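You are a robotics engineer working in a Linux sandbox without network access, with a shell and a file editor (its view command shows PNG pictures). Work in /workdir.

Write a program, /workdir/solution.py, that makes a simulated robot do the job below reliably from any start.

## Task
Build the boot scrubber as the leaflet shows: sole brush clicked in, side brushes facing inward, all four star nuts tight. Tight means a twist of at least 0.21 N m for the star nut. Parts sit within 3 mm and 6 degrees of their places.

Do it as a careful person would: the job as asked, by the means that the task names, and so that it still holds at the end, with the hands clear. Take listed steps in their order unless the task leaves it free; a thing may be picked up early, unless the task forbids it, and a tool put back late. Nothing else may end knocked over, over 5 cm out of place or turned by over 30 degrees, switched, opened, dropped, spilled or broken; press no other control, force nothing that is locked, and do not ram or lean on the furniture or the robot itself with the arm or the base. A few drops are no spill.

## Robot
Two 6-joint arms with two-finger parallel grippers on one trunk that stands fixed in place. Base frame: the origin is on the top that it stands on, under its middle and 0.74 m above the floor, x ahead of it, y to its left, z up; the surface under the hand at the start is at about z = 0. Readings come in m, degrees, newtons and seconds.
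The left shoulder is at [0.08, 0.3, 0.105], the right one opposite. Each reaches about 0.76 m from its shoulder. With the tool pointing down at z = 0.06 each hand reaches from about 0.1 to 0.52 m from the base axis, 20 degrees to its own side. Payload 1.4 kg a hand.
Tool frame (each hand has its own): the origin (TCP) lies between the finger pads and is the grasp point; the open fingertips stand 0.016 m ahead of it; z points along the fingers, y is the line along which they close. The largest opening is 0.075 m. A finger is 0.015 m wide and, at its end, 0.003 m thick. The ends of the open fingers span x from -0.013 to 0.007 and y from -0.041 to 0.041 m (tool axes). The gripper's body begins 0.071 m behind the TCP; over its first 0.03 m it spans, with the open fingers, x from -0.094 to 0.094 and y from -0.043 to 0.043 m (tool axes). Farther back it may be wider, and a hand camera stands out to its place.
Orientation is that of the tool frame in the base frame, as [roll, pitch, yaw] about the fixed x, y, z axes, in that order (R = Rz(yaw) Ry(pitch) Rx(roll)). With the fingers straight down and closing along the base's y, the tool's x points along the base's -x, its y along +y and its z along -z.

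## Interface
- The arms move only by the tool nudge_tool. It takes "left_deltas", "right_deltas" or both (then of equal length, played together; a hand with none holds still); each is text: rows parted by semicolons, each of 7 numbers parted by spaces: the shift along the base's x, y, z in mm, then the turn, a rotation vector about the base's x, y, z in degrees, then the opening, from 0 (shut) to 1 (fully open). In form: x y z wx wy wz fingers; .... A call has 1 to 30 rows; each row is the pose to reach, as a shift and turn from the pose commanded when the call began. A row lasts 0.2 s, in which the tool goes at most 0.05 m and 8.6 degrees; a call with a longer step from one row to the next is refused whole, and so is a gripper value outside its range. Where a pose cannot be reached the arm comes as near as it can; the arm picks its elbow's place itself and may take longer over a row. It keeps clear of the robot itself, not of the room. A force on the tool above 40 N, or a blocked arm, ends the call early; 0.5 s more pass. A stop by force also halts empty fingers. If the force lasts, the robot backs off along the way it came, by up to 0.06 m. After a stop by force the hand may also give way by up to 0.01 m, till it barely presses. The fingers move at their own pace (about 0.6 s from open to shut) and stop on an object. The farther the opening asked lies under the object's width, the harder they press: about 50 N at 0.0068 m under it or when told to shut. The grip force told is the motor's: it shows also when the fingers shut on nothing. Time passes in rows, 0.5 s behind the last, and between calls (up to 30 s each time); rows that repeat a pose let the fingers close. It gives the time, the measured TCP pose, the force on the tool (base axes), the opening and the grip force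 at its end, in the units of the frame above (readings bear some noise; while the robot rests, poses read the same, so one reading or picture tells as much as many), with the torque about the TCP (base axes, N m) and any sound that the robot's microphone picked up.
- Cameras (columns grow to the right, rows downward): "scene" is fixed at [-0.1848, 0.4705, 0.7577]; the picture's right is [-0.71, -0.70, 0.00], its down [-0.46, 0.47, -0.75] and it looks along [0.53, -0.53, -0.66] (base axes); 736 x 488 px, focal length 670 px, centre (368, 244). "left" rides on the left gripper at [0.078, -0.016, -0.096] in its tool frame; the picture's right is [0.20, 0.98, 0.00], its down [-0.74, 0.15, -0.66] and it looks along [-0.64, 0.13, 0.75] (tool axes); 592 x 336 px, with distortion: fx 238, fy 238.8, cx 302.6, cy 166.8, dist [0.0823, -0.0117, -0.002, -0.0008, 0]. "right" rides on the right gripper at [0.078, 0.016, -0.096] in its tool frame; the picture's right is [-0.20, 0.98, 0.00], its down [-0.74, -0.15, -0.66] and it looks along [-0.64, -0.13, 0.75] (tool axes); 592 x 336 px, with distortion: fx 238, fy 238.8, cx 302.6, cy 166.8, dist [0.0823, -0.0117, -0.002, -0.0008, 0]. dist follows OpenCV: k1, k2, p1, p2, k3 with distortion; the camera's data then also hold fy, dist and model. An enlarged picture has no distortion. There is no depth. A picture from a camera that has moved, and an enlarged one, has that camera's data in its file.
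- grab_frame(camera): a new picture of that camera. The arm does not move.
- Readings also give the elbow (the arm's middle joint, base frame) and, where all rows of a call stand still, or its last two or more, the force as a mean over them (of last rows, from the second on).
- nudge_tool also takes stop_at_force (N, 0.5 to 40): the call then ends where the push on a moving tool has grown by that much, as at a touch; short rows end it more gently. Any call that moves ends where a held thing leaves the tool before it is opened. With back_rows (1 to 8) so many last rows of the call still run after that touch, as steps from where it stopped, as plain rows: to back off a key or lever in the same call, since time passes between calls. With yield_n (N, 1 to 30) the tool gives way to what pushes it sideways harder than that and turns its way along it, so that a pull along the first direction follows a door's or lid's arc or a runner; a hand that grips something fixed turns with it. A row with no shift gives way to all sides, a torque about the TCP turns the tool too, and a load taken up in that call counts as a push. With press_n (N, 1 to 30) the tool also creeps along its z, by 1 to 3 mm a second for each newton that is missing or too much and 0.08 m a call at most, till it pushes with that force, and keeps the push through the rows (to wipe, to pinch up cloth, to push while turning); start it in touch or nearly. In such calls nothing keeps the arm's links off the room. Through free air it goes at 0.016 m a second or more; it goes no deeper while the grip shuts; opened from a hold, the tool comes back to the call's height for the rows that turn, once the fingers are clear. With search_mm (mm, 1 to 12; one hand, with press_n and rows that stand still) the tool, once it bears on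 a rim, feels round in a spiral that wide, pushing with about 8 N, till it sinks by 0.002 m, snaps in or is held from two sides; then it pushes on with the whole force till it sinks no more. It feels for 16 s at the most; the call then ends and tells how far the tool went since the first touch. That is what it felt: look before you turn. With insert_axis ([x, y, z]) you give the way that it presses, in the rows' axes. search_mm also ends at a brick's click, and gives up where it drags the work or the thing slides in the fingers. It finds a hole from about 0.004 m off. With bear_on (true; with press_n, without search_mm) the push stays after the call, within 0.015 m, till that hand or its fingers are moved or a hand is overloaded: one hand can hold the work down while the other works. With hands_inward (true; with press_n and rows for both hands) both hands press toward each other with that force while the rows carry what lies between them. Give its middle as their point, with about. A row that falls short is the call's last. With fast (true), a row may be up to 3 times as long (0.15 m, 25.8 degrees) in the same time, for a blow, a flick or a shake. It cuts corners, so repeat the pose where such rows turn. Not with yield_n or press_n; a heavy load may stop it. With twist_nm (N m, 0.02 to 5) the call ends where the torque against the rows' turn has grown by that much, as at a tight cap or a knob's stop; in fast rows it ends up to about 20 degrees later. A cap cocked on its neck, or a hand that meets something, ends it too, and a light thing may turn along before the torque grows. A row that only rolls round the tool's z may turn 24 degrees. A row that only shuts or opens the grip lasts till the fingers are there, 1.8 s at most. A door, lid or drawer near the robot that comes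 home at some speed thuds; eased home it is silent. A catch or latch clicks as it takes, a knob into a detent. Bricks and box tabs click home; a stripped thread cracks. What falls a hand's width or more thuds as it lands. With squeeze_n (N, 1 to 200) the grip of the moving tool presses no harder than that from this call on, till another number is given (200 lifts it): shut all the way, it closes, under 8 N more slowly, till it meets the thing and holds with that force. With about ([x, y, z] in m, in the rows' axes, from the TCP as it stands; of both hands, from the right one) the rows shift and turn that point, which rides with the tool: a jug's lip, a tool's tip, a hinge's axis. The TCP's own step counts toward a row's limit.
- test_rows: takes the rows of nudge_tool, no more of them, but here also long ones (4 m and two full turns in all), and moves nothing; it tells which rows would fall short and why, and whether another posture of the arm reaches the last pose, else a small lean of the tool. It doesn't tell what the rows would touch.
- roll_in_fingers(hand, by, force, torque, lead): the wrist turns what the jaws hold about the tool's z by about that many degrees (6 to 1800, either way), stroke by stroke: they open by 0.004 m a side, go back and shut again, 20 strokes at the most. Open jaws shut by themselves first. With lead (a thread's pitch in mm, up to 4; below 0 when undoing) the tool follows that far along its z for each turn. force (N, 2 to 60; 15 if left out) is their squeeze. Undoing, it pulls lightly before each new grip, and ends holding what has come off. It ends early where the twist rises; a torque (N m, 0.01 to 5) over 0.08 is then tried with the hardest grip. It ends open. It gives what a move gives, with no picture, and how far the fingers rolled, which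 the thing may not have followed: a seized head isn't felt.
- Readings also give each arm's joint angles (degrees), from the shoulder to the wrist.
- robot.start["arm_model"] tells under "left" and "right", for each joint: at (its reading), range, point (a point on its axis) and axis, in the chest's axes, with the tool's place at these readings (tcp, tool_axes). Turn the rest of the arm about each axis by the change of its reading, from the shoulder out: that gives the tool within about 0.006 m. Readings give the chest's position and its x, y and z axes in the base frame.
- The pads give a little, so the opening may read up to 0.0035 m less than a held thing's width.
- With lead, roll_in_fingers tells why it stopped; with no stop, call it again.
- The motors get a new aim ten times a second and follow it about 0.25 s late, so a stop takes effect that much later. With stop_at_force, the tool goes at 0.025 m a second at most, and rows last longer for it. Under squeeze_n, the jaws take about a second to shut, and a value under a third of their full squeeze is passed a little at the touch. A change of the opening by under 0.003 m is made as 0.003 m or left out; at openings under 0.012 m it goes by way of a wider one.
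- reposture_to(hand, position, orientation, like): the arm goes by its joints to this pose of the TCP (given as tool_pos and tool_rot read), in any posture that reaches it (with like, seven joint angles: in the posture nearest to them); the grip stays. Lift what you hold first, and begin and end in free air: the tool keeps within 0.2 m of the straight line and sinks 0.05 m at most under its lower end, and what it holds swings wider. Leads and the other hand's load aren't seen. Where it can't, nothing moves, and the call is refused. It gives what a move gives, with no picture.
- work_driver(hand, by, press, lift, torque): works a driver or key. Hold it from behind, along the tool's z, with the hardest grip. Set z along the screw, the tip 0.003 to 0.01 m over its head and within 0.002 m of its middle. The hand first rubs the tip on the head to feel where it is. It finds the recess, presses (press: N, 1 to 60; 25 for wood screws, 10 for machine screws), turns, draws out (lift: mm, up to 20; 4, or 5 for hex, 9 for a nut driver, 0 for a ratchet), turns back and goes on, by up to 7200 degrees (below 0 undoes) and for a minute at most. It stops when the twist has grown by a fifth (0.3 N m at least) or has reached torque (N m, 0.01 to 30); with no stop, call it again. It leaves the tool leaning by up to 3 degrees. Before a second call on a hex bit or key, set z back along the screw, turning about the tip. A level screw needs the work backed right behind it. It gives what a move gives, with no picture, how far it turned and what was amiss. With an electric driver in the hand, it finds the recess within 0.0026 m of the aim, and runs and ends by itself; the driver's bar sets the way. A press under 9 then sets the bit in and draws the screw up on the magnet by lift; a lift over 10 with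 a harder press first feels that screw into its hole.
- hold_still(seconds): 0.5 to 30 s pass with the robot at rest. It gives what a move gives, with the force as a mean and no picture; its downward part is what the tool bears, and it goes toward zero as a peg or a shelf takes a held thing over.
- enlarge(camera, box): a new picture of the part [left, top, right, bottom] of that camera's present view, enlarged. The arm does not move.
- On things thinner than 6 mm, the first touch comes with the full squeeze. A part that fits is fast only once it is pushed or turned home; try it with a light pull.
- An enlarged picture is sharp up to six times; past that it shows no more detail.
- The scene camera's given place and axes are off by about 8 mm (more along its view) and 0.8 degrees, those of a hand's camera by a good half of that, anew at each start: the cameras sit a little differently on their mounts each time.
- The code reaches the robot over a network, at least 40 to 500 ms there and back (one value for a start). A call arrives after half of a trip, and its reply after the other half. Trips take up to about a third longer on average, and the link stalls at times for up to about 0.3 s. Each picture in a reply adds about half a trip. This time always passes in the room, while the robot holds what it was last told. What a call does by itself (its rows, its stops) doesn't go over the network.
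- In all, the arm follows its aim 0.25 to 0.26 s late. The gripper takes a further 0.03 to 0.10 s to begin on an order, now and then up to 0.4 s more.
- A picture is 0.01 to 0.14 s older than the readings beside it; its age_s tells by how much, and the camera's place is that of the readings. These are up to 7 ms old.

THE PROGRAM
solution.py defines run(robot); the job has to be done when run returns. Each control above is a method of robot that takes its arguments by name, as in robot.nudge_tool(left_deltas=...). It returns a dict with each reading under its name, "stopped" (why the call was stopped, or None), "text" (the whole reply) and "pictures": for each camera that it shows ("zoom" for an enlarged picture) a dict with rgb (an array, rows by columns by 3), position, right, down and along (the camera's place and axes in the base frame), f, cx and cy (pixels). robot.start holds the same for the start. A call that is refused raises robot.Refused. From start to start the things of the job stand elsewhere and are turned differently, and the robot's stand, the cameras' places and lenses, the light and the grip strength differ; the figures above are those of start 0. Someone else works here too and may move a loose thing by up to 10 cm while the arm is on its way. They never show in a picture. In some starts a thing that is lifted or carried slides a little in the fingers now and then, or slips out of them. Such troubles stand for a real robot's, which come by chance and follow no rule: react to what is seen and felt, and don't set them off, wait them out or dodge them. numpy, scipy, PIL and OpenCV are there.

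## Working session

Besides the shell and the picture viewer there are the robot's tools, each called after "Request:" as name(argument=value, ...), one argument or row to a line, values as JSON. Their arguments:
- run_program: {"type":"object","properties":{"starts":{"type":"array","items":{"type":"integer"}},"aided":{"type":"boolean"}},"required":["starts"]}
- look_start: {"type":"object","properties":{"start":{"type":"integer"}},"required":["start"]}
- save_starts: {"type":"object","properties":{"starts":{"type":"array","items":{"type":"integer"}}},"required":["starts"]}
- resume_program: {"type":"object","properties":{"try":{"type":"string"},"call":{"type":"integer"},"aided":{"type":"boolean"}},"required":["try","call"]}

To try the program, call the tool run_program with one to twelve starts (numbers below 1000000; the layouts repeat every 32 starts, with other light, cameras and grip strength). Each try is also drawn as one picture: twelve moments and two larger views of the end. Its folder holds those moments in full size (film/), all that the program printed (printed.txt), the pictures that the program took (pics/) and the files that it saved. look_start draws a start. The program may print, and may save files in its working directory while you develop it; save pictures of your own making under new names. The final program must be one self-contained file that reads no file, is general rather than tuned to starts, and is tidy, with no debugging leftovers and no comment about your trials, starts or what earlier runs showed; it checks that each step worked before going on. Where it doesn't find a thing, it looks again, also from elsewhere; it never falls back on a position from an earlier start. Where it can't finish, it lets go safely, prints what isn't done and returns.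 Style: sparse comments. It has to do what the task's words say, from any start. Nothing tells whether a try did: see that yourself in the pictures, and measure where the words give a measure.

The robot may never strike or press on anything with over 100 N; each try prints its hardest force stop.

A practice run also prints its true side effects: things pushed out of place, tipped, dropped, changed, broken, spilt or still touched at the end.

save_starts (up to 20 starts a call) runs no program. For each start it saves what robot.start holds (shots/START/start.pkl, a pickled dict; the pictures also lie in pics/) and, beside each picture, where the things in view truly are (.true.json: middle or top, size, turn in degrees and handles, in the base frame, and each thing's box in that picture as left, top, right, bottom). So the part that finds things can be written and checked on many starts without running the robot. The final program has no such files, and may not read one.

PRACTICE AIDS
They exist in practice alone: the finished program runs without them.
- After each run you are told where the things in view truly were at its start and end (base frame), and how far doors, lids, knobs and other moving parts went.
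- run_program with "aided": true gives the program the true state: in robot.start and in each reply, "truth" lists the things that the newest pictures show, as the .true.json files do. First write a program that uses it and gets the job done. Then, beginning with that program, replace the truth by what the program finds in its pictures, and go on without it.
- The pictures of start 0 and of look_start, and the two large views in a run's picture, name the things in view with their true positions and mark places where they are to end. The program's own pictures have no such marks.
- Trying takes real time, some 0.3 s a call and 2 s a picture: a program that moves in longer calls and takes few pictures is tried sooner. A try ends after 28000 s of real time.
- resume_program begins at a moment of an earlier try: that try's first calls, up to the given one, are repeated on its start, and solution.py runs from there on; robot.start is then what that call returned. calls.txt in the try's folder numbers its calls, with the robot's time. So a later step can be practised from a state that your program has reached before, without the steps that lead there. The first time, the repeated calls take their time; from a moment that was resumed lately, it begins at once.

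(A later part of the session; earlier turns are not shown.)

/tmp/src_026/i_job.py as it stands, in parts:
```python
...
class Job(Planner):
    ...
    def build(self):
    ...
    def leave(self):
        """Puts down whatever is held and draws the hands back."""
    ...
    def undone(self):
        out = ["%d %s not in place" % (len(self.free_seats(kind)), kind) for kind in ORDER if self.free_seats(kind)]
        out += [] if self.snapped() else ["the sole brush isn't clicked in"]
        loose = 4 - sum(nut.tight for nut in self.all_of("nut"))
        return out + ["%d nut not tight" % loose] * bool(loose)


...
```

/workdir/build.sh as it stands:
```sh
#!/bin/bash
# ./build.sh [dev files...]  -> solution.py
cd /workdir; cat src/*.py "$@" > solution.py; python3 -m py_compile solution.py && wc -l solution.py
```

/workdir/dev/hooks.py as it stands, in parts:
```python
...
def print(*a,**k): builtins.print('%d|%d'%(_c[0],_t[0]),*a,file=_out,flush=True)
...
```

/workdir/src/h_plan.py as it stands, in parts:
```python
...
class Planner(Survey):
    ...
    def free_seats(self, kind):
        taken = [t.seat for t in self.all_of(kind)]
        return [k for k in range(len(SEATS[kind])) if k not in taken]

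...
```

```bash
cd /workdir && cat src/g_survey.py
```

```text
# ---------------------------------------------------------------- finding things

CELL = 0.003
GRID = np.stack(np.meshgrid(np.arange(300) * CELL, np.arange(-260, 260) * CELL, indexing="ij"), -1)


def level(z, every=1):
    xy = GRID[every // 2::every, every // 2::every]
    return np.dstack([xy, np.full(xy.shape[:2], z)])


def sightliness(view, points, hides=(), enough=700):
    """How well a view shows these points, from 0 to 1."""
    P = points.reshape(-1, 3)
    Pc = apply(inv(view.T), P)
    ok = (Pc[:, 2] > 0.03) & view.inside(view.pixels(Pc))
    ok[ok] = ~hidden(view, P[ok], [*view.hides, *hides])
    far = np.linalg.norm(Pc, axis=1)
    worth = np.minimum(view.f[0] / far / enough, 1) ** 2 * ramp((view.T[2, 3] - P[:, 2]) / far, 0.2, 0.6)
    return (ok * worth).reshape(points.shape[:-1])


def plan_view(views, z, feature, hides=()):
    """The mean of a picture feature over the grid at height z (one, or one for each place), and how well each place is seen."""
    total, weight = np.zeros((2, *GRID.shape[:2]), np.float32)
    P = level(z)
    for view in views:
        w = cv2.resize(sightliness(view, P[2::4, 2::4], hides), GRID.shape[1::-1])
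        total += w * feature(view, view.project(P))
        weight += w
    return total / (weight + 1e-6), weight


def greenness(view, uv):
    return sample(view.maps()[1][..., GREEN], uv)


def darkness(view, uv):
    return cv2.blur(blackness(view, uv) * (1 - sample(view.maps()[1][..., WOOD], uv)), (3, 3))


def boredness(view, uv):
    """How much each place looks like a dark hole in a bright ring."""
    light = sample(view.maps()[0], uv).sum(2)
    rim = cv2.erode(light, np.uint8([[0, 1, 1, 1, 0], [1, 0, 0, 0, 1], [1, 0, 0, 0, 1], [1, 0, 0, 0, 1], [0, 1, 1, 1, 0]]))
    return cv2.GaussianBlur(cv2.dilate(ramp((rim - light) / (rim + 60), 0.04, 0.3), np.ones((5, 5))), (0, 0), 1)


def sheen(view, uv, raised):
    """How much each place looks like bare metal: by its colour on other things, by its shading on the table."""
    light, neutral = sample(view.maps()[0], uv).mean(2), 1 - sample(view.maps()[1], uv)
    shading = np.abs(light - cv2.medianBlur(np.uint8(light.clip(0, 255)), 13)) / (light / 2 + 60)
    return np.where(raised, neutral[..., DARK], ramp(shading, 0.03, 0.15)) * neutral[..., GREEN] * neutral[..., WOOD]


def peaks(score, count, spacing, floor):
    score = score.copy()
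    for _ in range(count):
        i, j = np.unravel_index(score.argmax(), score.shape)
        if score[i, j] < floor:
            return
        cv2.circle(score, (int(j), int(i)), int(spacing / CELL), -1, -1)
        yield i, j


def rectangles(plan, half, count, floor=0.1):
    """The poses at which a rectangle covers most of a plan view and leaves its rim bare."""
    n = int(np.hypot(*half) / CELL) + 6
    xy = np.stack(np.meshgrid(*[np.arange(-n, n + 1) * CELL] * 2, indexing="ij"), -1)
    yaws, scores = np.arange(0, np.pi, np.pi / 60), []
    for yaw in yaws:
        out = (np.abs(xy @ rz(yaw)[:2, :2]) - half).max(2)
        inner, rim = out < 0, (out > 0.003) & (out < 0.015)
        scores.append(cv2.filter2D(plan.astype(np.float32), -1, inner / inner.sum() - rim / rim.sum()))
    best = np.argmax(scores, 0)
    return [pose(rz(yaws[best[at]]), [*GRID[at], 0]) for at in peaks(np.max(scores, 0), count, 0.5 * max(half), floor)]


def around(point, size):
    return point + np.vstack([np.eye(3), -np.eye(3)]) * size


def scatter(radius, spacing):
    """Points that fill a disc evenly."""
    k = np.arange(int(np.pi * (radius / spacing) ** 2))
    return np.c_[np.cos(k * 2.4), np.sin(k * 2.4)] * spacing * np.sqrt(k / np.pi)[:, None]


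def resting(kind, R, at):
    """A part's pose with this rotation, its middle over a point and its lowest corner at that point's height."""
    shape = SHAPES[kind]
    return pose(R, [*(at[:2] - (R @ shape.middle)[:2]), at[2] - (shape.corners @ R[2]).min()])


def rests(kind, at, tilts):
    """The poses in which a small part can lie at a point."""
    return [resting(kind, rz(yaw * DEG) @ ry(-tilt * DEG) @ rz(spin * DEG), at) for tilt in tilts
            for yaw in (range(0, 360 if kind == "nut" else 180, 30) if tilt % 180 else [0])
            for spin in ((0, 17, 34) if kind == "nut" else [0])]


def levelled(kind, T):
    """A part's pose set level, if it leans by a few degrees only."""
    up, middle = T[:3, np.abs(T[2, :3]).argmax()], SHAPES[kind].middle
    axis = np.cross(up, UP) * np.sign(up[2])
    R = rot(axis) @ T[:3, :3] if np.linalg.norm(axis) < (5 if kind in ROUND else 2) * DEG else T[:3, :3]
    return pose(R, apply(T, middle) - R @ middle)


def spread_about(T, middle, sizes):
    """A spread, given in the room's axes about a thing's middle, in the thing's own frame."""
    A = adjoint(inv(T) @ pose(None, apply(T, middle)))
    return A @ np.diag(np.square(sizes)) @ A.T


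def extremes(kind, T):
    """Points round the middle and the ends of a thing at pose T."""
    return np.vstack([around(apply(T, SHAPES[kind].middle + longest(kind) * u), 0.012) for u in (-0.45, 0, 0.45)])


def footprint(thing, P, grow=0.0):
    """Which points lie in a thing's box, as seen from above."""
    turn = rz(np.arctan2(*thing.T[1::-1, np.abs(thing.T[2, :2]).argmin()]))
    corners, Q = (apply(thing.T, thing.shape.corners) @ turn)[:, :2], (P @ turn)[..., :2]
    return ((Q > corners.min(0) - grow) & (Q < corners.max(0) + grow)).all(-1)


def best_of(options, choose=max):
    return choose(options, key=lambda option: option[0])


LARGE = {
    "board": (woodiness, 0.008, (0.21, 0.0275)),
    "sole brush": (blackness, 0.032, (0.023, 0.06)),
    "side brush": (woodiness, 0.025, (0.026, 0.088)),
    "stand": (woodiness, 0.008, (0.065, 0.03)),
}
PLAIN = {"board": 0.62, "sole brush": 0.57, "side brush": 0.72, "stand": 0.6, "scraper bar": 0.55, "nut": 0.68, "sleeve": 0.64}
NARROWING = [0.02, 0.012, 0.008, 0.005, 0.003, 0.002, 0.001, 0.001]
HOLDERS = ("board", "stand")
TILTS = {"sleeve": (0, 90), "nut": (0, 44, 90, 180)}
COUNT = {"board": 1, "sole brush": 1, "side brush": 2, "stand": 1, "scraper bar": 1, "nut": 4, "sleeve": 4}


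class Survey(Cell):
    def best_views(self, points, count, skip=()):
        solids = self.solids(skip)
        worth = [sightliness(view, points, solids, 1500).mean() for view in self.views]
        views = [self.views[k] for k in np.argsort(worth)[::-1] if worth[k] > 0.01]
        scene = [view for view in views if view.name == "scene"]
        return [view for view in views if view not in scene[1:]][:count]

    def judge(self, kind, poses, views, sizes, reaches, skip=()):
        """The pose that the views bear out best, after fitting, as (support, pose)."""
        shape, hides, best = SHAPES[kind], self.solids(skip), (0.0, poses[0])
        for T in poses:
            fits = []
            for view in views:
                fits.append(Fit([view], shape, T, spread_about(T, shape.middle, sizes), reaches, hides))
                if len(fits) == 2 and np.mean([fit.support for fit in fits]) < best[0] - 0.15:
                    break
            support = np.array([fit.support for fit in fits])
            if fits and np.sort(support)[len(fits) // 4:].mean() > best[0]:
                weights = [fit.support ** 4 * np.linalg.inv(fit.cov + np.eye(6) * 0.001 ** 2) for fit in fits]
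                x = np.linalg.solve(sum(weights), sum(W @ fit.x for W, fit in zip(weights, fits)))
                best = np.sort(support)[len(fits) // 4:].mean(), T @ twist(x)
        return best

    def all_of(self, kind):
        return [t for t in self.things if t.kind == kind]

    def missing(self, kind):
        return COUNT[kind] - len(self.all_of(kind))

    def bearers(self):
        """The things on which a small part can lie."""
        return [t for t in self.standing() if t.kind in ("frame", *HOLDERS) or "brush" in t.kind and t.seat is not None]

    def ground(self, P):
        """The height at which a small part would lie under these points."""
        z = np.zeros(P.shape[:-1])
        for t in self.bearers():
            Q = apply(inv(t.T), P)[..., :2]
            for box in t.shape.boxes[np.ptp(t.shape.boxes, axis=1)[:, :2].min(1) > 0.022]:
                z = np.maximum(z, apply(t.T, box)[:, 2].max() * ((Q > box[0, :2] + 0.002) & (Q < box[1, :2] - 0.002)).all(-1))
        return z

    def under(self, point):
        return np.r_[point[:2], self.ground(np.r_[point[:2], 0])]

    def vacant(self, grow, bearers=()):
        """Where on the grid something not yet known can be."""
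        P = level(0)
        free = ramp(self.in_reach(P), 0, 0.1)
        for t in set(self.standing()) - set(bearers):
            free *= ~footprint(t, P, grow)
        mounts = (np.abs(np.abs(GRID) - [0.06, 0.3]) < [0.048, 0.11]).all(2)
        return free * ~mounts * (np.linalg.norm(GRID, axis=2) > 0.055 + grow)

    def judge_large(self, kind, poses, views=None):
        models = [kind] + ["stand and bar"] * (kind == "stand" and self.missing("scraper bar"))
        args = poses, views or self.best_views(extremes(kind, poses[0]), 5), [0.012, 0.012, 0.002, 0.01, 0.01, 0.06]
        return best_of(self.judge(model, *args, [0.015, 0.01, 0.006, 0.003, 0.002, 0.001]) for model in models)

    def large_candidates(self, kind):
        feature, z, half = LARGE[kind]
        plan, weight = plan_view(self.views, z, feature, self.solids())
        places = rectangles(plan ** 2 * ramp(weight, 0, 0.2) * self.vacant(0), half, 12)
        if kind != "side brush":
            return [self.judge_large(kind, [T]) for T in places]
        return [self.judge_large(kind, [T @ mm(x, 0, 0, turn) for x in (-10, 10) for turn in (0, 180)]) for T in places]

    def taken(self, kind, T):
        """Whether a known thing is where a part at pose T would be."""
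        shape = SHAPES[kind]
        core = np.r_[apply(T, shape.middle), min(0.005, (shape.high - shape.middle).min() - 0.0035)]
        return any(t.shape.gap(t.T, core[None]) < 0 for t in self.standing() if t.kind != "board")

    def adopt(self, kind, found, need):
        for support, T in sorted(found, key=lambda f: -f[0]):
            if support > need and self.missing(kind) and not self.taken(kind, T):
                self.things.append(Thing(kind, levelled(kind, T)))
                self.searches[kind], self.examined[kind] = 0, []

    def tie_views(self):
        """Refines the calibration all over the table, with the large things as landmarks."""
        marks = {t: self.cal.new_landmark(t.T) for t in self.things if t.kind in LARGE}
        shown = [(sightliness(view, apply(t.T, t.shape.corners[::2]) + UP * 0.002, self.solids([t])).mean(), view, t)
                 for view in self.views for t in marks]
        for worth, view, thing in sorted(shown, key=lambda s: -s[0]):
            if worth > 0.15:
                self.place_view(view)
                self.sight_landmark(view, thing, marks[thing], 0.55)
        for thing, mark in [(self.frame, 0), *marks.items()]:
            thing.T = self.cal.place(mark)
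        for view in self.views:
            self.place_view(view)
        self.cal.settle()

    def find_leaflet(self, anyhow):
        """The leaflet stands behind the board, before the wall. If it isn't seen, all that room is kept clear of."""
        for board in self.all_of("board"):
            B = board.T @ pose(rz(np.pi * (board.T[:3, 1] @ board.T[:3, 3] < 0)))
            views = self.best_views(around(apply(B, [-0.14, 0.095, 0.02]), 0.012), 6)
            for turn in (0, 7, -7):
                support, T = self.judge("leaflet", [B @ mm(-x, 95, 0, turn) for x in range(-20, 300, 35)], views,
                                        [0.02, 0.02, 0.002, 0.01, 0.01, 0.06], [0.03, 0.02, 0.012, 0.008, 0.004, 0.003])
                if support > 0.45:
                    T = best_fit(np.outer(np.arange(-0.15, 0.16, 0.015), np.eye(6)[0]), self.views, SHAPES["leaflet's sides"], T,
                                 [0.2, 0.004, 0.002, 0.01, 0.005, 0.02], [0.012, 0.006, 0.003], self.solids()).T
                    back = apply(inv(B) @ T, SHAPES["leaflet"].corners)[:, 1].max()
                    self.things += [Thing("leaflet", T), Thing("wall", B @ pose(None, [0, back, 0]))]
                    return True
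            self.things += [Thing("wall", B @ mm(0, 55, 0))] * anyhow
            return anyhow

    def spots(self, z, feature):
        """Where a small part may be, by a picture feature at this height over the ground."""
        bearers = [t for t in self.bearers() if feature is not darkness or t.kind != "sole brush"]
        plan, weight = plan_view(self.views, z + self.ground(level(0)), feature, self.solids())
        plan *= weight / (weight + 0.3) * self.vacant(0.008, bearers)
        plan = cv2.GaussianBlur(plan, (0, 0), 2) - cv2.GaussianBlur(plan, (0, 0), 9)
        return [self.under(GRID[at]) for at in peaks(plan, 12, 0.02, 0.07)]

    def judge_small(self, kind, poses):
        views = self.best_views(extremes(kind, poses[0]), 4)
        return self.judge(kind, poses, views, [0.007, 0.007, 0.002, 0.04, 0.04, 0.25], [0.009, 0.006, 0.003, 0.002, 0.001])

    def at_rest(self, kind, T):
        """How well a pose suits a part that lies on what is known, neither in it nor afloat, from 0 to 1."""
        gap = min(apply(T, SHAPES[kind].corners)[:, 2].min(), self.room(kind, T))
        printed = any(t.shape.gap(t.T, placed(T, BALLS[kind])) < 0.008 for t in self.all_of("leaflet"))
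        return ramp(gap, -0.012, -0.003) * ramp(gap, 0.03, 0.005) * (not printed)

    def judge_freely(self, kind, T, views):
        """Judges a part's rough pose, and that pose rolled onto its other sides."""
        shape, hides = SHAPES[kind], self.solids()
        rolls = [rot(unit(longest(kind)) * k * np.pi / 2) for k in range(4 if "brush" in kind else 1)]
        poses = [T @ pose(R, shape.middle - R @ shape.middle) for R in rolls]
        fits = [Fit(views, shape, T, spread_about(T, shape.middle, [0.006] * 3 + [0.15] * 3), NARROWING[2:-1], hides) for T in poses]
        poses = [fit.T for fit in sorted(fits, key=lambda fit: fit.support)[-2:]]
        support, T = self.judge(kind, poses, views, [0.002] * 3 + [0.015] * 3, NARROWING[4:])
        return support * self.at_rest(kind, T), T

    def tumbled(self, kind, near, spread, close=()):
        """The likely poses of a part that may lie any way up near a point."""
        def best(points, count):
            return [masked(view, self.standing(), points.mean(0)) for view in [*close, *self.best_views(points, count - len(close))]]

        poses = rummage(kind, near, spread, best(around(near, spread + 0.01), 6), self.rng)
        return [self.judge_freely(kind, T, best(extremes(kind, T), 5)) for T in poses]

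    def strays(self, kind):
        """The likely poses of a lost long part, each time farther round the place where it was last."""
        self.searches[kind] = min(self.searches[kind] + 1, 4)
        places = self.last_seen.get(kind, self.frame.middle())[:2] + scatter(0.1 * self.searches[kind], 0.16)
        return [found for xy in places for found in self.tumbled(kind, np.r_[xy, 0.02], 0.08)]

    def candidates(self, kind):
        """The likely poses of a kind of thing, each with its support in the pictures so far."""
        if kind in LARGE:
            return self.large_candidates(kind)
        if kind == "scraper bar":
            return [self.judge_large(kind, [stand.T @ mm(0, 0, 8.5)]) for stand in self.all_of("stand")]
        spots = self.spots(0.011, darkness) if kind == "nut" else self.spots(0.037, boredness)
        return [self.judge_small(kind, rests(kind, at, [0])) for at in spots]

    def lying_sleeves(self):
        ground = self.ground(level(0))
        plan, weight = plan_view(self.views, 0.009 + ground, partial(sheen, raised=ground > 0), self.solids())
        plan *= weight / (weight + 0.3) * np.where(ground > 0, self.vacant(0.004, self.bearers()), self.vacant(0.01))
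        plan = cv2.morphologyEx(cv2.GaussianBlur(plan, (0, 0), 0.8), cv2.MORPH_OPEN, np.ones((4, 4)))
        spots = peaks(cv2.GaussianBlur(plan, (0, 0), 2) - 2 * cv2.GaussianBlur(plan, (0, 0), 12), 9, 0.03, 0.05)
        return [best_of(self.tumbled("sleeve", np.r_[GRID[at], ground[at] + 0.009], 0.008)) for at in spots]

    def examine(self, kind, T):
        """Has a close look at a doubtful find; gives its support and pose."""
        shape = SHAPES[kind]
        middle = apply(T, shape.middle)
        views = self.close_looks(middle, np.linalg.norm(shape.high - shape.middle) + 0.018)
        if kind in ROUND:
            args = views, [0.007, 0.007, 0.004, 0.15, 0.15, 0.25], [0.009, 0.006, 0.003, 0.002, 0.001]
            return self.judge(kind, [self.judge(kind, [T] + rests(kind, self.under(middle), TILTS[kind]), *args)[1]], *args)
        shifts = np.outer((0, -0.12, 0.12, -0.24, 0.24), longest(kind))
        turned = [np.eye(4)] + [mm(x, 0, 0, 180) for x in (0, -28) if kind == "side brush"]
        support, T = self.judge_large(kind, [T @ pose(None, d) @ S for S in turned for d in shifts], views)
        if kind not in LONG or support > PLAIN[kind]:
            return support, T
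        return best_of([(support, T), *self.tumbled(kind, middle, 0.02, views)])

    def find(self, kind, trust=True):
        """Takes what is plain to see, then examines the other likely places."""
        found = self.candidates(kind)
        self.adopt(kind, found, PLAIN[kind] if trust else 1)
        if self.missing(kind):
            found += self.lying_sleeves() if kind == "sleeve" else self.strays(kind) if kind in LONG else []
        found = [(support, T) for support, T in found if support > 0.3 and not self.taken(kind, T)]
        found.sort(key=lambda f: sum(0.08 for T in self.examined[kind] if apart(T, f[1])[0] < 0.04) - f[0])
        for _, T in found[:self.missing(kind) + 2]:
            if self.missing(kind) and not self.taken(kind, T):
                self.examined[kind].append(T)
                self.adopt(kind, [self.examine(kind, T)], PLAIN[kind] - 0.15)

    def close_looks(self, point, size, skip=()):
        """Enlarged pictures of a spot, from the sides that show it best."""
        options, views, solids = [], [], self.solids(skip)
        for arm in self.arms.values():
            lens, heading = self.lens[arm.hand], bearing(arm.hand, point)
            for q, lens.T in self.viewpoints(arm, 40, (heading - 0.8, heading + 0.8)):
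                lens.hides = arm.shapes(q, arm.width)[:3]
                options.append((sightliness(lens, around(point, size / 2), solids, 2000).mean(), unit(lens.T[:3, 3] - point), arm, q))
        while options and len(views) < 3:
            worth, side, arm, q = options.pop(int(np.argmax([option[0] for option in options])))
            if worth < 0.003:
                break
            self.park(self.other(arm))
            if self.visit(arm, q):
                views.append(self.look(arm.hand, around(point, size)))
                options = [(w * min(np.linalg.norm(s - side), 0.7), s, *rest) for w, s, *rest in options]
        return views

    def find_frame(self, view):
        plan, weight = plan_view([view], PLATE / 1000, greenness)
        places = rectangles(np.where(weight > 0.01, plan, 0.3), (0.122, 0.114), 1, 0.3)
        if not places:
            return False
        if view.name == "scene":
            view = self.look("scene", around(places[0][:3, 3], 0.17))
        spread = [0.02, 0.02, 0.012, 0.02, 0.02, 0.1] if view.name == "scene" else [0.03, 0.03, 0.03, 0.06, 0.06, 0.15]
        fits = [Fit([view], self.outline(self.frame)[0], places[0] @ S, spread, NARROWING) for S in turns(4)]
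        second, best = sorted(fits, key=lambda fit: fit.support)[-2:]
        if best.support < max(0.4, second.support + 0.08):
            return False
        self.move_frame(view, best)
        return True

    def move_frame(self, view, fit):
        self.cal.loosen(0.05, fit.T)
        self.cal.add(view.name, view.q, inv(view.T) @ fit.T, fit.info)
        self.place_frame()

    def frame_stays(self):
        """Whether the scene camera shows the frame about where it was."""
        self.cal.loosen(0.003)
        return self.sight_frame(self.look("scene", around(self.frame.T[:3, 3], 0.2)), 0.4) is not None

    def follow_frame(self):
        """Finds the frame again after it has been moved."""
        if self.frame_stays():
            return
        view, shape = self.look("scene", around(self.frame.T[:3, 3], 0.26)), self.outline(self.frame)[0]
        args = [view], shape, self.frame.T, [0.2, 0.2, 0.001, 0.003, 0.003, 1]
        starts = [[*at, 0, 0, 0, yaw] for at in scatter(0.11, 0.03) for yaw in np.arange(-2, 3) * 0.25]
        rough = sorted((Fit(*args, [0.02, 0.012, 0.006], start=x) for x in starts), key=lambda fit: fit.support)
        fit = best_fit([fit.x for fit in rough[-12:]], *args, NARROWING[1:])
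        self.move_frame(view, fit) if fit.support > 0.45 else self.locate_frame()

    def locate_frame(self):
        if self.find_frame(self.look("scene")):
            return
        for heading in (0.8, 0.3, 1.1, -0.1):
            for arm in self.arms.values():
                self.park(self.other(arm))
                if self.visit(arm, self.hub(arm, -arm.side * heading, 0, 0.24, 0.2)):
                    if self.find_frame(self.views[-1]) or self.find_frame(self.look("scene")):
                        return
        raise Failed("the frame isn't to be seen")

    def overview(self):
        """Keeps enlarged pictures of the scene camera's whole view."""
        self.views = [view for view in self.views if view.name != "scene"]
        for row in range(3):
            for column in range(3):
                box = (np.array([column, row, column, row]) * 0.3 + [0, 0, 0.4, 0.4]) * np.tile(self.lens["scene"].size, 2)
                self.lens["scene"].T = self.cal.camera("scene")[0]
                uv = self.lens["scene"].project(level(0, 10)[self.in_reach(level(0, 10)) > 0.2])
                if ((uv > box[:2]) & (uv < box[2:])).all(1).sum() > 25:
                    self.views.append(self.look("scene", box=box))

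    def in_reach(self, P):
        """How likely it is that a part lies at these points."""
        r = np.min([np.linalg.norm(P[..., :2] - BASE[h][:2], axis=-1) for h in HANDS], 0)
        return ramp(r, 0.82, 0.55) * ramp(r, 0.08, 0.12) * ramp(np.abs(P[..., 1]), 0.78, 0.55) * ramp(P[..., 0], 0, 0.12)

    def cover(self, arm, count, near=None):
        """Looks where the pictures so far show the least."""
        P, lens, solids = level(0.015, 8).reshape(-1, 3), self.lens[arm.hand], self.solids()
        wanted = self.in_reach(P) if near is None else np.exp(-((P - near)[:, :2] ** 2).sum(1) / 0.14 ** 2)
        enough = wanted.sum() * 0.002
        for t in self.standing():
            Q = apply(inv(t.T), P)
            wanted *= (np.maximum(t.shape.low - Q, Q - t.shape.high)[:, :2].max(1) > 0) | (t.kind == "board")
        wanted *= np.exp(-sum(sightliness(view, P, solids) for view in self.views))
        options = []
        for q, lens.T in self.viewpoints(arm, 80, sorted(np.array([-1.4, 1.2]) * arm.side)):
            lens.hides = arm.shapes(q, arm.width)[:3]
            options.append((q, sightliness(lens, P)))
        for _ in range(min(count, len(options))):
            q, seen = options.pop(int(np.argmax([seen @ wanted / (3 + np.abs(q - arm.aim).max()) for q, seen in options])))
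            if seen @ wanted > enough and self.visit(arm, q):
                wanted *= np.exp(-(seen + sightliness(self.views[-1], P, solids)) / 2)
        self.park(arm)

    def find_parts(self, kinds=COUNT, trust=True):
        for kind in kinds:
            if self.missing(kind):
                self.find(kind, trust)

    def survey(self):
        """Calibrates the arms and finds everything; they stay drawn in till the wall is known."""
        for arm in self.arms.values():
            arm.sweep([self.hub(arm, arm.q[0], 0, 0.24, 0.22)])
            self.park(arm)
            self.sight_fingers(arm)
        self.locate_frame()
        for attempt in range(4):
            for arm in self.arms.values():
                self.calibrate(arm, 3)
                self.cover(arm, 3)
            self.sight_frame(self.look("scene", around(self.frame.T[:3, 3], 0.17)))
            self.overview()
            self.things = []
            self.find("board")
            if self.find_leaflet(attempt > 1):
                break
        else:
            raise Failed("the peg board isn't to be seen")
        self.leash = 1.0
        for arm in self.arms.values():
            self.calibrate(arm, 4)
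            self.cover(arm, 4)
        self.find_parts(LARGE)
        self.tie_views()
        self.find_parts(["scraper bar", *ROUND])
        for _ in range(2):
            if any(map(self.missing, COUNT)):
                for arm in self.arms.values():
                    self.cover(arm, 4)
                self.find_parts()

    def survey_again(self, near=None):
        """Looks anew, round a point or everywhere, and forgets what no longer is where it was."""
        for arm in self.arms.values():
            self.park(arm)
        self.views = []
        self.overview()
        for arm in self.arms.values():
            self.cover(arm, 6 if near is None else 4, near)
        absent = [t for t in self.standing() if t.kind in COUNT and t.seat is None and self.is_absent(t)]
        self.things = [t for t in self.things if t not in absent]
        self.find_parts(HOLDERS, trust=False)
        self.things += [t for t in absent if t.kind in HOLDERS and self.missing(t.kind)]
        self.find_parts(trust=False)

    def is_absent(self, thing):
        views = self.best_views(extremes(thing.kind, thing.T), 3, [thing])
        support = self.judge(thing.kind, [thing.T], views, [0.004] * 3 + [0.03] * 3, [0.006, 0.003, 0.002, 0.001], [thing])[0]
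        return len(views) == 3 and support < 0.35
```

```bash
cd /workdir && cat dev/hooks.py dev/state.sh dev/sum.sh dev/y7.py; grep -n "TROUBLE\|STEP" runs/028_start137/out.txt | cut -c1-160 | tail -30; ls runs/028_start137/*.pkl
```

```text
# ======== dev only
import pickle, time, os, builtins
np.set_printoptions(precision=2,suppress=True,linewidth=200)
_out=open('out.txt','w');_t=[0];_c=[0];_k=[0];os.makedirs('o',exist_ok=True)
def print(*a,**k): builtins.print('%d|%d'%(_c[0],_t[0]),*a,file=_out,flush=True)
class Logged:
    def __init__(s,r): s.r=r;s.start=r.start;s.Refused=r.Refused;s.truth=r.start.get('truth');s.last=r.start
    def __getattr__(s,name):
        def f(**k):
            r=getattr(s.r,name)(**k);_c[0]+=1;_t[0]=r.get('time_s',_t[0]);s.last=r
            if 'truth' in r: s.truth=r['truth']
            for a in r:
                if 'reach' in a or 'sound' in a or 'hear' in a or 'twist' in a: print('   !',a,r[a])
            if r.get('stopped'): print('   ! stopped',r['stopped'])
            return r
        return f
def v6(T): x=untwist(T);return np.r_[x[:3]*1000,x[3:]/DEG]
def overlay(view,items,tag):
    sc=1.5;im=cv2.resize(view.rgb[:,:,::-1],None,fx=sc,fy=sc,interpolation=cv2.INTER_CUBIC)
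    for shape,T,hides in items:
        e=edge_profiles(view,shape,T,3,hides)
        for u in ([] if e is None else e['uv']):
            u=np.round((u+.5)*sc-.5).astype(int);im[u[1],u[0]]=(0,0,255);im[u[1],u[0]+1]=(0,255,255)
    _k[0]+=1;name='o/%03d_%s.jpg'%(_c[0],tag.replace(' ',''));cv2.imwrite(name,im,[1,88])
def wrapm(cls,name,after):
    f=getattr(cls,name)
    def g(s,*a,**k):
        t=time.process_time();r=f(s,*a,**k);after(s,r,time.process_time()-t,*a,**k);return r
    setattr(cls,name,g)
_fits=[]
wrapm(Fit,'__init__',lambda s,r,dt,*a,**k:_fits.append(s) or (len(_fits)>50 and _fits.pop(0)))
def _sf(s,r,dt,view,*a,**k):
    f=_fits[-1];print(' frame',view.name,'sup %.2f'%f.support,f.count,'x',np.r_[f.x[:3]*1000,f.x[3:]/DEG],'sd',np.sqrt(np.diag(f.cov))[:3]*1000,'' if r is not None else 'REJECTED')
    sh,hi=s.outline(s.frame);overlay(view,[(sh,r if r is not None else f.T,hi)],'frame')
wrapm(Cell,'sight_frame',_sf)
_views=[]
wrapm(Cell,'look',lambda s,r,dt,*a,**k:setattr(r,'call',_c[0]) or _views.append(r) or (len(_views)>5 and _views.pop(0)))
def _st(s,f,dt,view,thing,*a,**k):
    print(' thing',thing.kind,'sup %.2f'%f.support,f.count,'x',np.r_[f.x[:3]*1000,f.x[3:]/DEG]);overlay(view,[(thing.shape,f.T,s.in_the_way([thing]))],thing.kind)
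    if thing.seat is not None: print('   seat',thing.seat,'off',(apply(f.T,thing.shape.middle)-thing.middle())@s.frame.T[:3,:3]*1000)
wrapm(Job,'sight_thing',_st)
def _sh(s,f,dt,arm):
    print(' held sup %.2f'%f.support,f.count,'views',len(arm.shots),'x',np.r_[f.x[:3]*1000,f.x[3:]/DEG],'cpu %.1f'%dt);overlay(_views[-1],[(arm.held.shape,f.T,())],'held')
wrapm(Job,'sight_held',_sh)
def show(arm,tag=''):
    print(' ',tag,arm.hand,'at',arm.tool()[:3,3]*1000,'err',(arm.tool()[:3,3]-arm.aimed()[:3,3])*1000,'dq',(arm.q-arm.aim)/DEG,'F',arm.force,'M',arm.reply[arm.hand+'_ft_torque'],'w %.1f'%(arm.width*1000))
wrapm(Survey,'find_frame',lambda s,r,dt,v:print('find_frame',v.name,r,[round(f.support,2) for f in _fits[-4:]]))
wrapm(Survey,'cover',lambda s,r,dt,*a:print('cover cpu %.1f'%dt))
for _n in('settle','glide','grip','push','wiggle'): wrapm(Arm,_n,lambda s,r,dt,*a,_n=_n,**k:show(s,_n+(' %g'%a[1] if _n=='push' else '')))
def _lean(G): return np.arccos(-G[2,2].clip(-1,1))/DEG*(1 if G[2,0]<0 else -1)
def _way(t,w): return w and '%s cost %.1f lean %.0f skew %.0f open %.0f'%(w.arm.hand,w.cost,_lean(t.T@w.turn@w.grip),np.linalg.norm(rotvec(w.skew[:3,:3]))/DEG,w.opening*1000)
wrapm(Job,'next_move',lambda s,r,dt,k:print('PLAN',k,r[0].middle()*1000,'tilt %.0f'%(np.arccos(r[0].T[2,2].clip(-1,1))/DEG),'seat',r[1],_way(r[0],r[2]),'cpu %.1f'%dt))
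wrapm(Job,'plan_detour',lambda s,r,dt,t,*a:print('DETOUR',t.kind,_way(t,r[0]),r[1] is not None and r[1][:3,3]*1000,'cpu %.1f'%dt))
wrapm(Job,'plan_handover',lambda s,r,dt,g,t,*a:print('HANDOVER',t.kind,g.hand,r[1] and (np.round(r[0]/DEG),fk(g.hand,r[0])[:3,3],'cost %.1f'%r[1].cost,r[1].grip[:3,3]*1000),'cpu %.1f'%dt))
wrapm(Job,'strays',lambda s,r,dt,k:print('STRAYS',k,' '.join('%.2f(%.0f,%.0f,%.0f)'%(v,*apply(T,SHAPES[k].middle)*1000) for v,T in sorted(r,key=lambda f:-f[0])[:4]),'cpu %.1f'%dt))
wrapm(Job,'find_leaflet',lambda s,r,dt,a:print('LEAFLET',r,len(s.all_of('leaflet')),'cpu %.1f'%dt))
wrapm(Job,'plan_strokes',lambda s,r,dt,k:print('STROKES',k,r[0] and (r[0].hand,len(r[1]),round(_lean(r[1][0]))),'cpu %.1f'%dt))
wrapm(Job,'misfit',lambda s,r,dt,v,t,F:print('MISFIT',t.kind,'%.1f'%(r*1000)))
wrapm(Arm,'screw',lambda s,r,dt,*a:show(s,'SCREW %.0f %s lag %.1f'%(r[0]/DEG,r[1],yaw_of(s.tool()@inv(s.aimed()))/DEG)))
def before(cls,name,fn):
    f=getattr(cls,name)
    def g(s,*a,**k): fn(s,*a,**k);return f(s,*a,**k)
    setattr(cls,name,g)
before(Job,'adopt',lambda s,kind,found,need:print('ADOPT',kind,need,' '.join('%.2f(%.0f,%.0f,@%.0f)'%(v,*apply(T,SHAPES[kind].middle)[:2]*1000,np.arccos(T[2,2].clip(-1,1))/DEG) for v,T in sorted(found,key=lambda f:-f[0])[:COUNT[kind]+2])))
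_why=[]
class Enough(Exception): pass
def _tr(s,why):
    print('TROUBLE',why);_why.append(str(why))
    if _why.count(str(why))>4 or len(_why)>globals().get("_why_limit",12): dump(s);raise Enough
before(Job,'recover',_tr)
before(Job,'get_clear',lambda s,arm,*a:print('  get_clear',arm.hand,len(a)))
wrapm(Job,'examine',lambda s,r,dt,k,T:print('EXAMINE',k,'%.2f'%r[0],apply(r[1],SHAPES[k].middle)*1000,'tilt %.0f'%(np.arccos(r[1][2,2].clip(-1,1))/DEG),'cpu %.1f'%dt))
for _n in('fetch','deliver','tighten','press_home','hand_over','recheck','set_aside'): before(Job,_n,lambda s,*a,_n=_n:(print('STEP',_n,'cpu %.0f'%time.process_time()),dump(s)))
before(Job,'survey_again',lambda s,*a:(print('STEP survey_again',a),dump(s)))
wrapm(Job,'survey_again',lambda s,r,dt,*a:dump(s))
wrapm(Cell,'route',lambda s,r,dt,*a:(r is None or dt>1) and print('  route',r and len(r),'cpu %.1f'%dt))
wrapm(Cell,'calibrate',lambda s,r,dt,arm,*a:print('cal',arm.hand,s.cal.errors(arm.hand)*np.r_[[57.3]*6,[1000]*6,[57.3]*7],'frame',s.cal.x[:3]*[1000,1000,57.3],'cpu %.1f'%dt))
NAMES={'scrubber frame':'frame','spacer sleeve':'sleeve','star nut':'nut','slotted stand':'stand','long peg board':'board'}
def from_truth(job):
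    job.robot.grab_frame(camera='scene');job.things=[]
    for t in job.robot.truth:
        kind=NAMES.get(t['name'],t['name']);T=pose(rz(t['yaw']*DEG),[*t['centre'][:2],t['foot_top_z'][0]])
        if kind=='frame': job.frame.T=T;job.cal.loosen(0,T)
        elif kind=='leaflet': job.things+=[Thing(kind,T@mm(0,-96.5,0)),Thing('wall',T@mm(0,100,0))]
        elif kind in SHAPES: job.things.append(Thing(kind,T))
def tell(job,name):
    job.robot.grab_frame(camera='scene');tr=job.robot.truth
    f=[t for t in tr if t['name']=='scrubber frame'][0];F=pose(rz(job.cal.x[2]),[*f['centre'][:2],0])
    print('TRUTH frame',f['centre'],f['yaw'],[(apply(inv(F),t['centre'])*1000,t['yaw']-f['yaw'],t['tilt'],t['foot_top_z']) for t in tr if NAMES.get(t['name'],t['name'])==name and np.linalg.norm(apply(inv(F),t['centre'])[:2])<.16])
wrapm(Cell,'sight_fingers',lambda s,f,dt,arm:print('fingers',arm.hand,'sup %.2f'%f.support,v6(f.T)))
ARMKEYS='aim sent opening in_hand grasped span'.split()
def dump(job):
    d=dict(cal=job.cal.__dict__,frame=job.frame.T,things=[{k:v for k,v in t.__dict__.items() if k!='shape'} for t in job.things],gains=job.gains,views=[dict(call=v.call,name=v.name,q=v.q,arms=v.arms) for v in job.views],leash=job.leash,snap=job.snapped(),mishaps=job.mishaps,last=job.last_seen,
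      arms={h:dict({k:getattr(a,k,None) for k in ARMKEYS},held=a.held and job.things.index(a.held)) for h,a in job.arms.items()})
    pickle.dump(d,open('state_%d.pkl'%_c[0],'wb'))
def restore(robot,blob):
    import base64,zlib
    d=pickle.loads(zlib.decompress(base64.b64decode(blob)))
    start=dict(robot.hold_still(seconds=.5));start['pictures']={c:robot.grab_frame(camera=c)['pictures'][c] for c in('scene','left','right')}
    robot.start=start;job=Job(robot);job.cal.__dict__.update(d['cal']);job.frame.T=d['frame'];job.gains=d['gains'];job.leash=d.get('leash',9);job.heard.append('snap'*d['snap']);job.mishaps=d['mishaps'];job.last_seen=d.get('last',{})
    for t in d['things']: job.things.append(Thing(t['kind'],t['T']));job.things[-1].__dict__.update(t);job.things[-1].tight=t.get('tight',t['checked'])
    for h,a in job.arms.items(): a.__dict__.update(d['arms'][h]);a.held=None if a.held is None else job.things[a.held];a.shots=[]
    return job
_run=run
def run(robot):
    import traceback
    robot=Logged(robot)
    try:
        if 'BLOB' in globals():
            job=restore(robot,BLOB)
            if 'resumed' in globals(): resumed(job)
            else: job.survey=lambda:None;job.build();job.leave();print('END',job.undone())
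        elif 'work' in globals(): work(Job(robot))
        else: _run(robot)
    except Exception: print('CRASH',traceback.format_exc())
    import resource;print('CPU %.0f s, %.0f MB'%(time.process_time(),resource.getrusage(resource.RUSAGE_SELF).ru_maxrss/1024))
#!/bin/bash
# dev/state.sh run call -> dev/blob.py
python3 -c "import zlib,base64;print('BLOB=%r'%base64.b64encode(zlib.compress(open('/workdir/runs/$1/state_$2.pkl','rb').read())))" > /workdir/dev/blob.py
#!/bin/bash
# dev/sum.sh NNN [pattern]
for r in /workdir/runs/$1_*; do echo "== $(basename $r)"; grep -E "${2:-TROUBLE|DETOUR|REJECTED|CRASH|Stopped|Not done|built|END|CPU|heard (thud|pop)|left the tool|Error}" $r/out.txt | cut -c1-${3:-150}; done

# dev only: lets each kind of part fall once, to practise the recovery
_dropped=set();DROP=ORDER
def fumble(job,arm):
    kind=arm.held.kind;_dropped.add(kind);rng=np.random.default_rng(int(abs(job.frame.T[0,3])*1e3)//20+len(_dropped));mode=rng.integers(3) if kind in LONG else rng.integers(2)*2
    T0=arm.tool()@arm.in_hand;mid=apply(T0,arm.held.shape.middle)
    for _ in range(3000):
        u=rng.uniform(0,1) if mode<2 else rng.uniform(.5,1);p=mid*(1-u)+job.frame.middle()*u;p[:2]+=rng.normal(0,.04,2);p[2]=rng.uniform(.07,.11) if mode<2 else rng.uniform(.1,.19)
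        ax=T0[:3,:3]@unit(longest(kind));R=rz(rng.normal(0,.5))@rot(ax*(rng.choice([-1,1])*rng.uniform(55,75)*DEG if mode<2 else 0))@T0[:3,:3]
        q=job.cal.joints(arm.hand,pose(R,p-R@arm.held.shape.middle)@inv(arm.in_hand))
        if margin(q)>3 and job.clearance(arm,q,OPEN)>.012 and job.route(arm,q,.012) is not None: break
    else: return print('FUMBLE none')
    job.acting=arm,job.cal.tool(arm.hand,q);job.travel(arm,q,.012);print('FUMBLE',kind,'mode',mode,p*1000)
    arm.grip(OPEN);job.robot.hold_still(seconds=1);arm.grip(0);arm.glide(shifted(arm.aimed(),UP*.002))
_deliver=Job.deliver
def deliver(job,arm):
    if arm.held.kind in DROP and arm.held.kind not in _dropped: fumble(job,arm)
    return _deliver(job,arm)
Job.deliver=deliver
_why_limit=30
38:93|222 STEP fetch cpu 62
48:102|265 STEP deliver cpu 63
75:127|312 STEP press_home cpu 67
85:136|334 STEP fetch cpu 67
97:146|357 STEP deliver cpu 68
116:165|400 STEP fetch cpu 71
129:177|433 STEP deliver cpu 75
153:202|489 STEP fetch cpu 79
165:215|523 STEP deliver cpu 81
180:228|554 STEP fetch cpu 83
192:241|584 STEP deliver cpu 85
198:250|604 TROUBLE stopped in row 4 (left hand): the held thing left the tool; the commanded pose is now the measured one
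204:254|609 STEP survey_again (array([0.32, 0.23, 0.19]),)
214:312|732 STEP fetch cpu 98
226:325|764 STEP deliver cpu 100
250:348|813 STEP fetch cpu 103
251:348|813 STEP survey_again ()
261:415|960 TROUBLE no sleeve was to be found
265:418|964 STEP fetch cpu 118
266:418|964 STEP survey_again ()
276:484|1108 TROUBLE no sleeve was to be found
278:485|1108 STEP fetch cpu 133
279:485|1108 STEP survey_again ()
289:551|1252 TROUBLE no sleeve was to be found
291:552|1252 STEP fetch cpu 146
292:552|1252 STEP survey_again ()
302:619|1402 TROUBLE no sleeve was to be found
304:620|1402 STEP fetch cpu 158
305:620|1402 STEP survey_again ()
315:687|1553 TROUBLE no sleeve was to be found
runs/028_start137/state_102.pkl
runs/028_start137/state_127.pkl
runs/028_start137/state_136.pkl
runs/028_start137/state_146.pkl
runs/028_start137/state_165.pkl
runs/028_start137/state_177.pkl
runs/028_start137/state_202.pkl
runs/028_start137/state_215.pkl
runs/028_start137/state_228.pkl
runs/028_start137/state_241.pkl
runs/028_start137/state_254.pkl
runs/028_start137/state_312.pkl
runs/028_start137/state_325.pkl
runs/028_start137/state_348.pkl
runs/028_start137/state_415.pkl
runs/028_start137/state_418.pkl
runs/028_start137/state_484.pkl
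runs/028_start137/state_485.pkl
runs/028_start137/state_551.pkl
runs/028_start137/state_552.pkl
runs/028_start137/state_619.pkl
runs/028_start137/state_620.pkl
runs/028_start137/state_687.pkl
runs/028_start137/state_93.pkl
```

```bash
cd /workdir && dev/state.sh 028_start137 348 && cat > dev/y9.py <<'EOF'

def resumed(job):
    job.survey=lambda:None
    pending=job.pending
    job.pending=lambda:pending() if job.free_seats('sleeve') or any(a.held for a in job.arms.values()) else None
    job.build();job.leave();print('END',job.undone())
EOF
./build.sh dev/hooks.py dev/blob.py dev/y9.py
```

```text
2718 solution.py
```

Request:
resume_program(
  try="028_start137",
  call=348,
)

```text
start 137: the program ran to its end; ended at 1176 s after 146 calls; force stops 0; side effects: none; picture: runs/029_start137/film.png
truly, at the start (base frame, m): scrubber frame middle [0.283, 0.119, 0.058], turned -86.0 degrees; side brush middle [0.193, 0.507, 0.022], turned 19.0 degrees; side brush middle [0.405, -0.12, 0.022], turned -174.0 degrees; scraper bar middle [0.478, 0.43, 0.031], turned -82.0 degrees; spacer sleeve middle [0.551, 0.413, 0.019], turned 6.0 degrees; spacer sleeve middle [0.336, -0.045, 0.019], turned -57.0 degrees; spacer sleeve middle [0.453, 0.26, 0.019], turned 152.0 degrees; spacer sleeve middle [0.338, -0.094, 0.019], turned -36.0 degrees; sole brush middle [0.257, 0.337, 0.023], turned 94.0 degrees; star nut middle [0.517, 0.062, 0.018], turned 13.0 degrees; star nut middle [0.189, -0.051, 0.009], turned 0.0 degrees; star nut middle [0.218, -0.161, 0.009], turned -41.0 degrees; star nut middle [0.391, -0.266, 0.009], turned -133.0 degrees; slotted stand middle [0.478, 0.43, 0.013], turned -82.0 degrees; long peg board middle [0.498,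 0.01, 0.01], turned -89.0 degrees; leaflet middle [0.685, 0.127, 0.133], turned -91.0 degrees
truly, at the end (base frame, m): scrubber frame middle [0.283, 0.119, 0.058], turned -86.0 degrees; side brush middle [0.193, 0.507, 0.022], turned 19.0 degrees; side brush middle [0.405, -0.12, 0.022], turned -174.0 degrees; scraper bar middle [0.19, 0.111, 0.039], turned 94.0 degrees; spacer sleeve middle [0.243, 0.02, 0.035], turned -20.0 degrees; spacer sleeve middle [0.367, 0.029, 0.035], turned 25.0 degrees; spacer sleeve middle [0.228, 0.211, 0.035], turned 103.0 degrees; spacer sleeve middle [0.352, 0.22, 0.035], turned -41.0 degrees; sole brush middle [0.298, 0.12, 0.039], turned 94.0 degrees; star nut middle [0.517, 0.062, 0.018], turned 13.0 degrees; star nut middle [0.189, -0.051, 0.009], turned 0.0 degrees; star nut middle [0.218, -0.161, 0.009], turned -41.0 degrees; star nut middle [0.391, -0.266, 0.009], turned -133.0 degrees; slotted stand middle [0.479, 0.43, 0.013], turned -81.0 degrees
```

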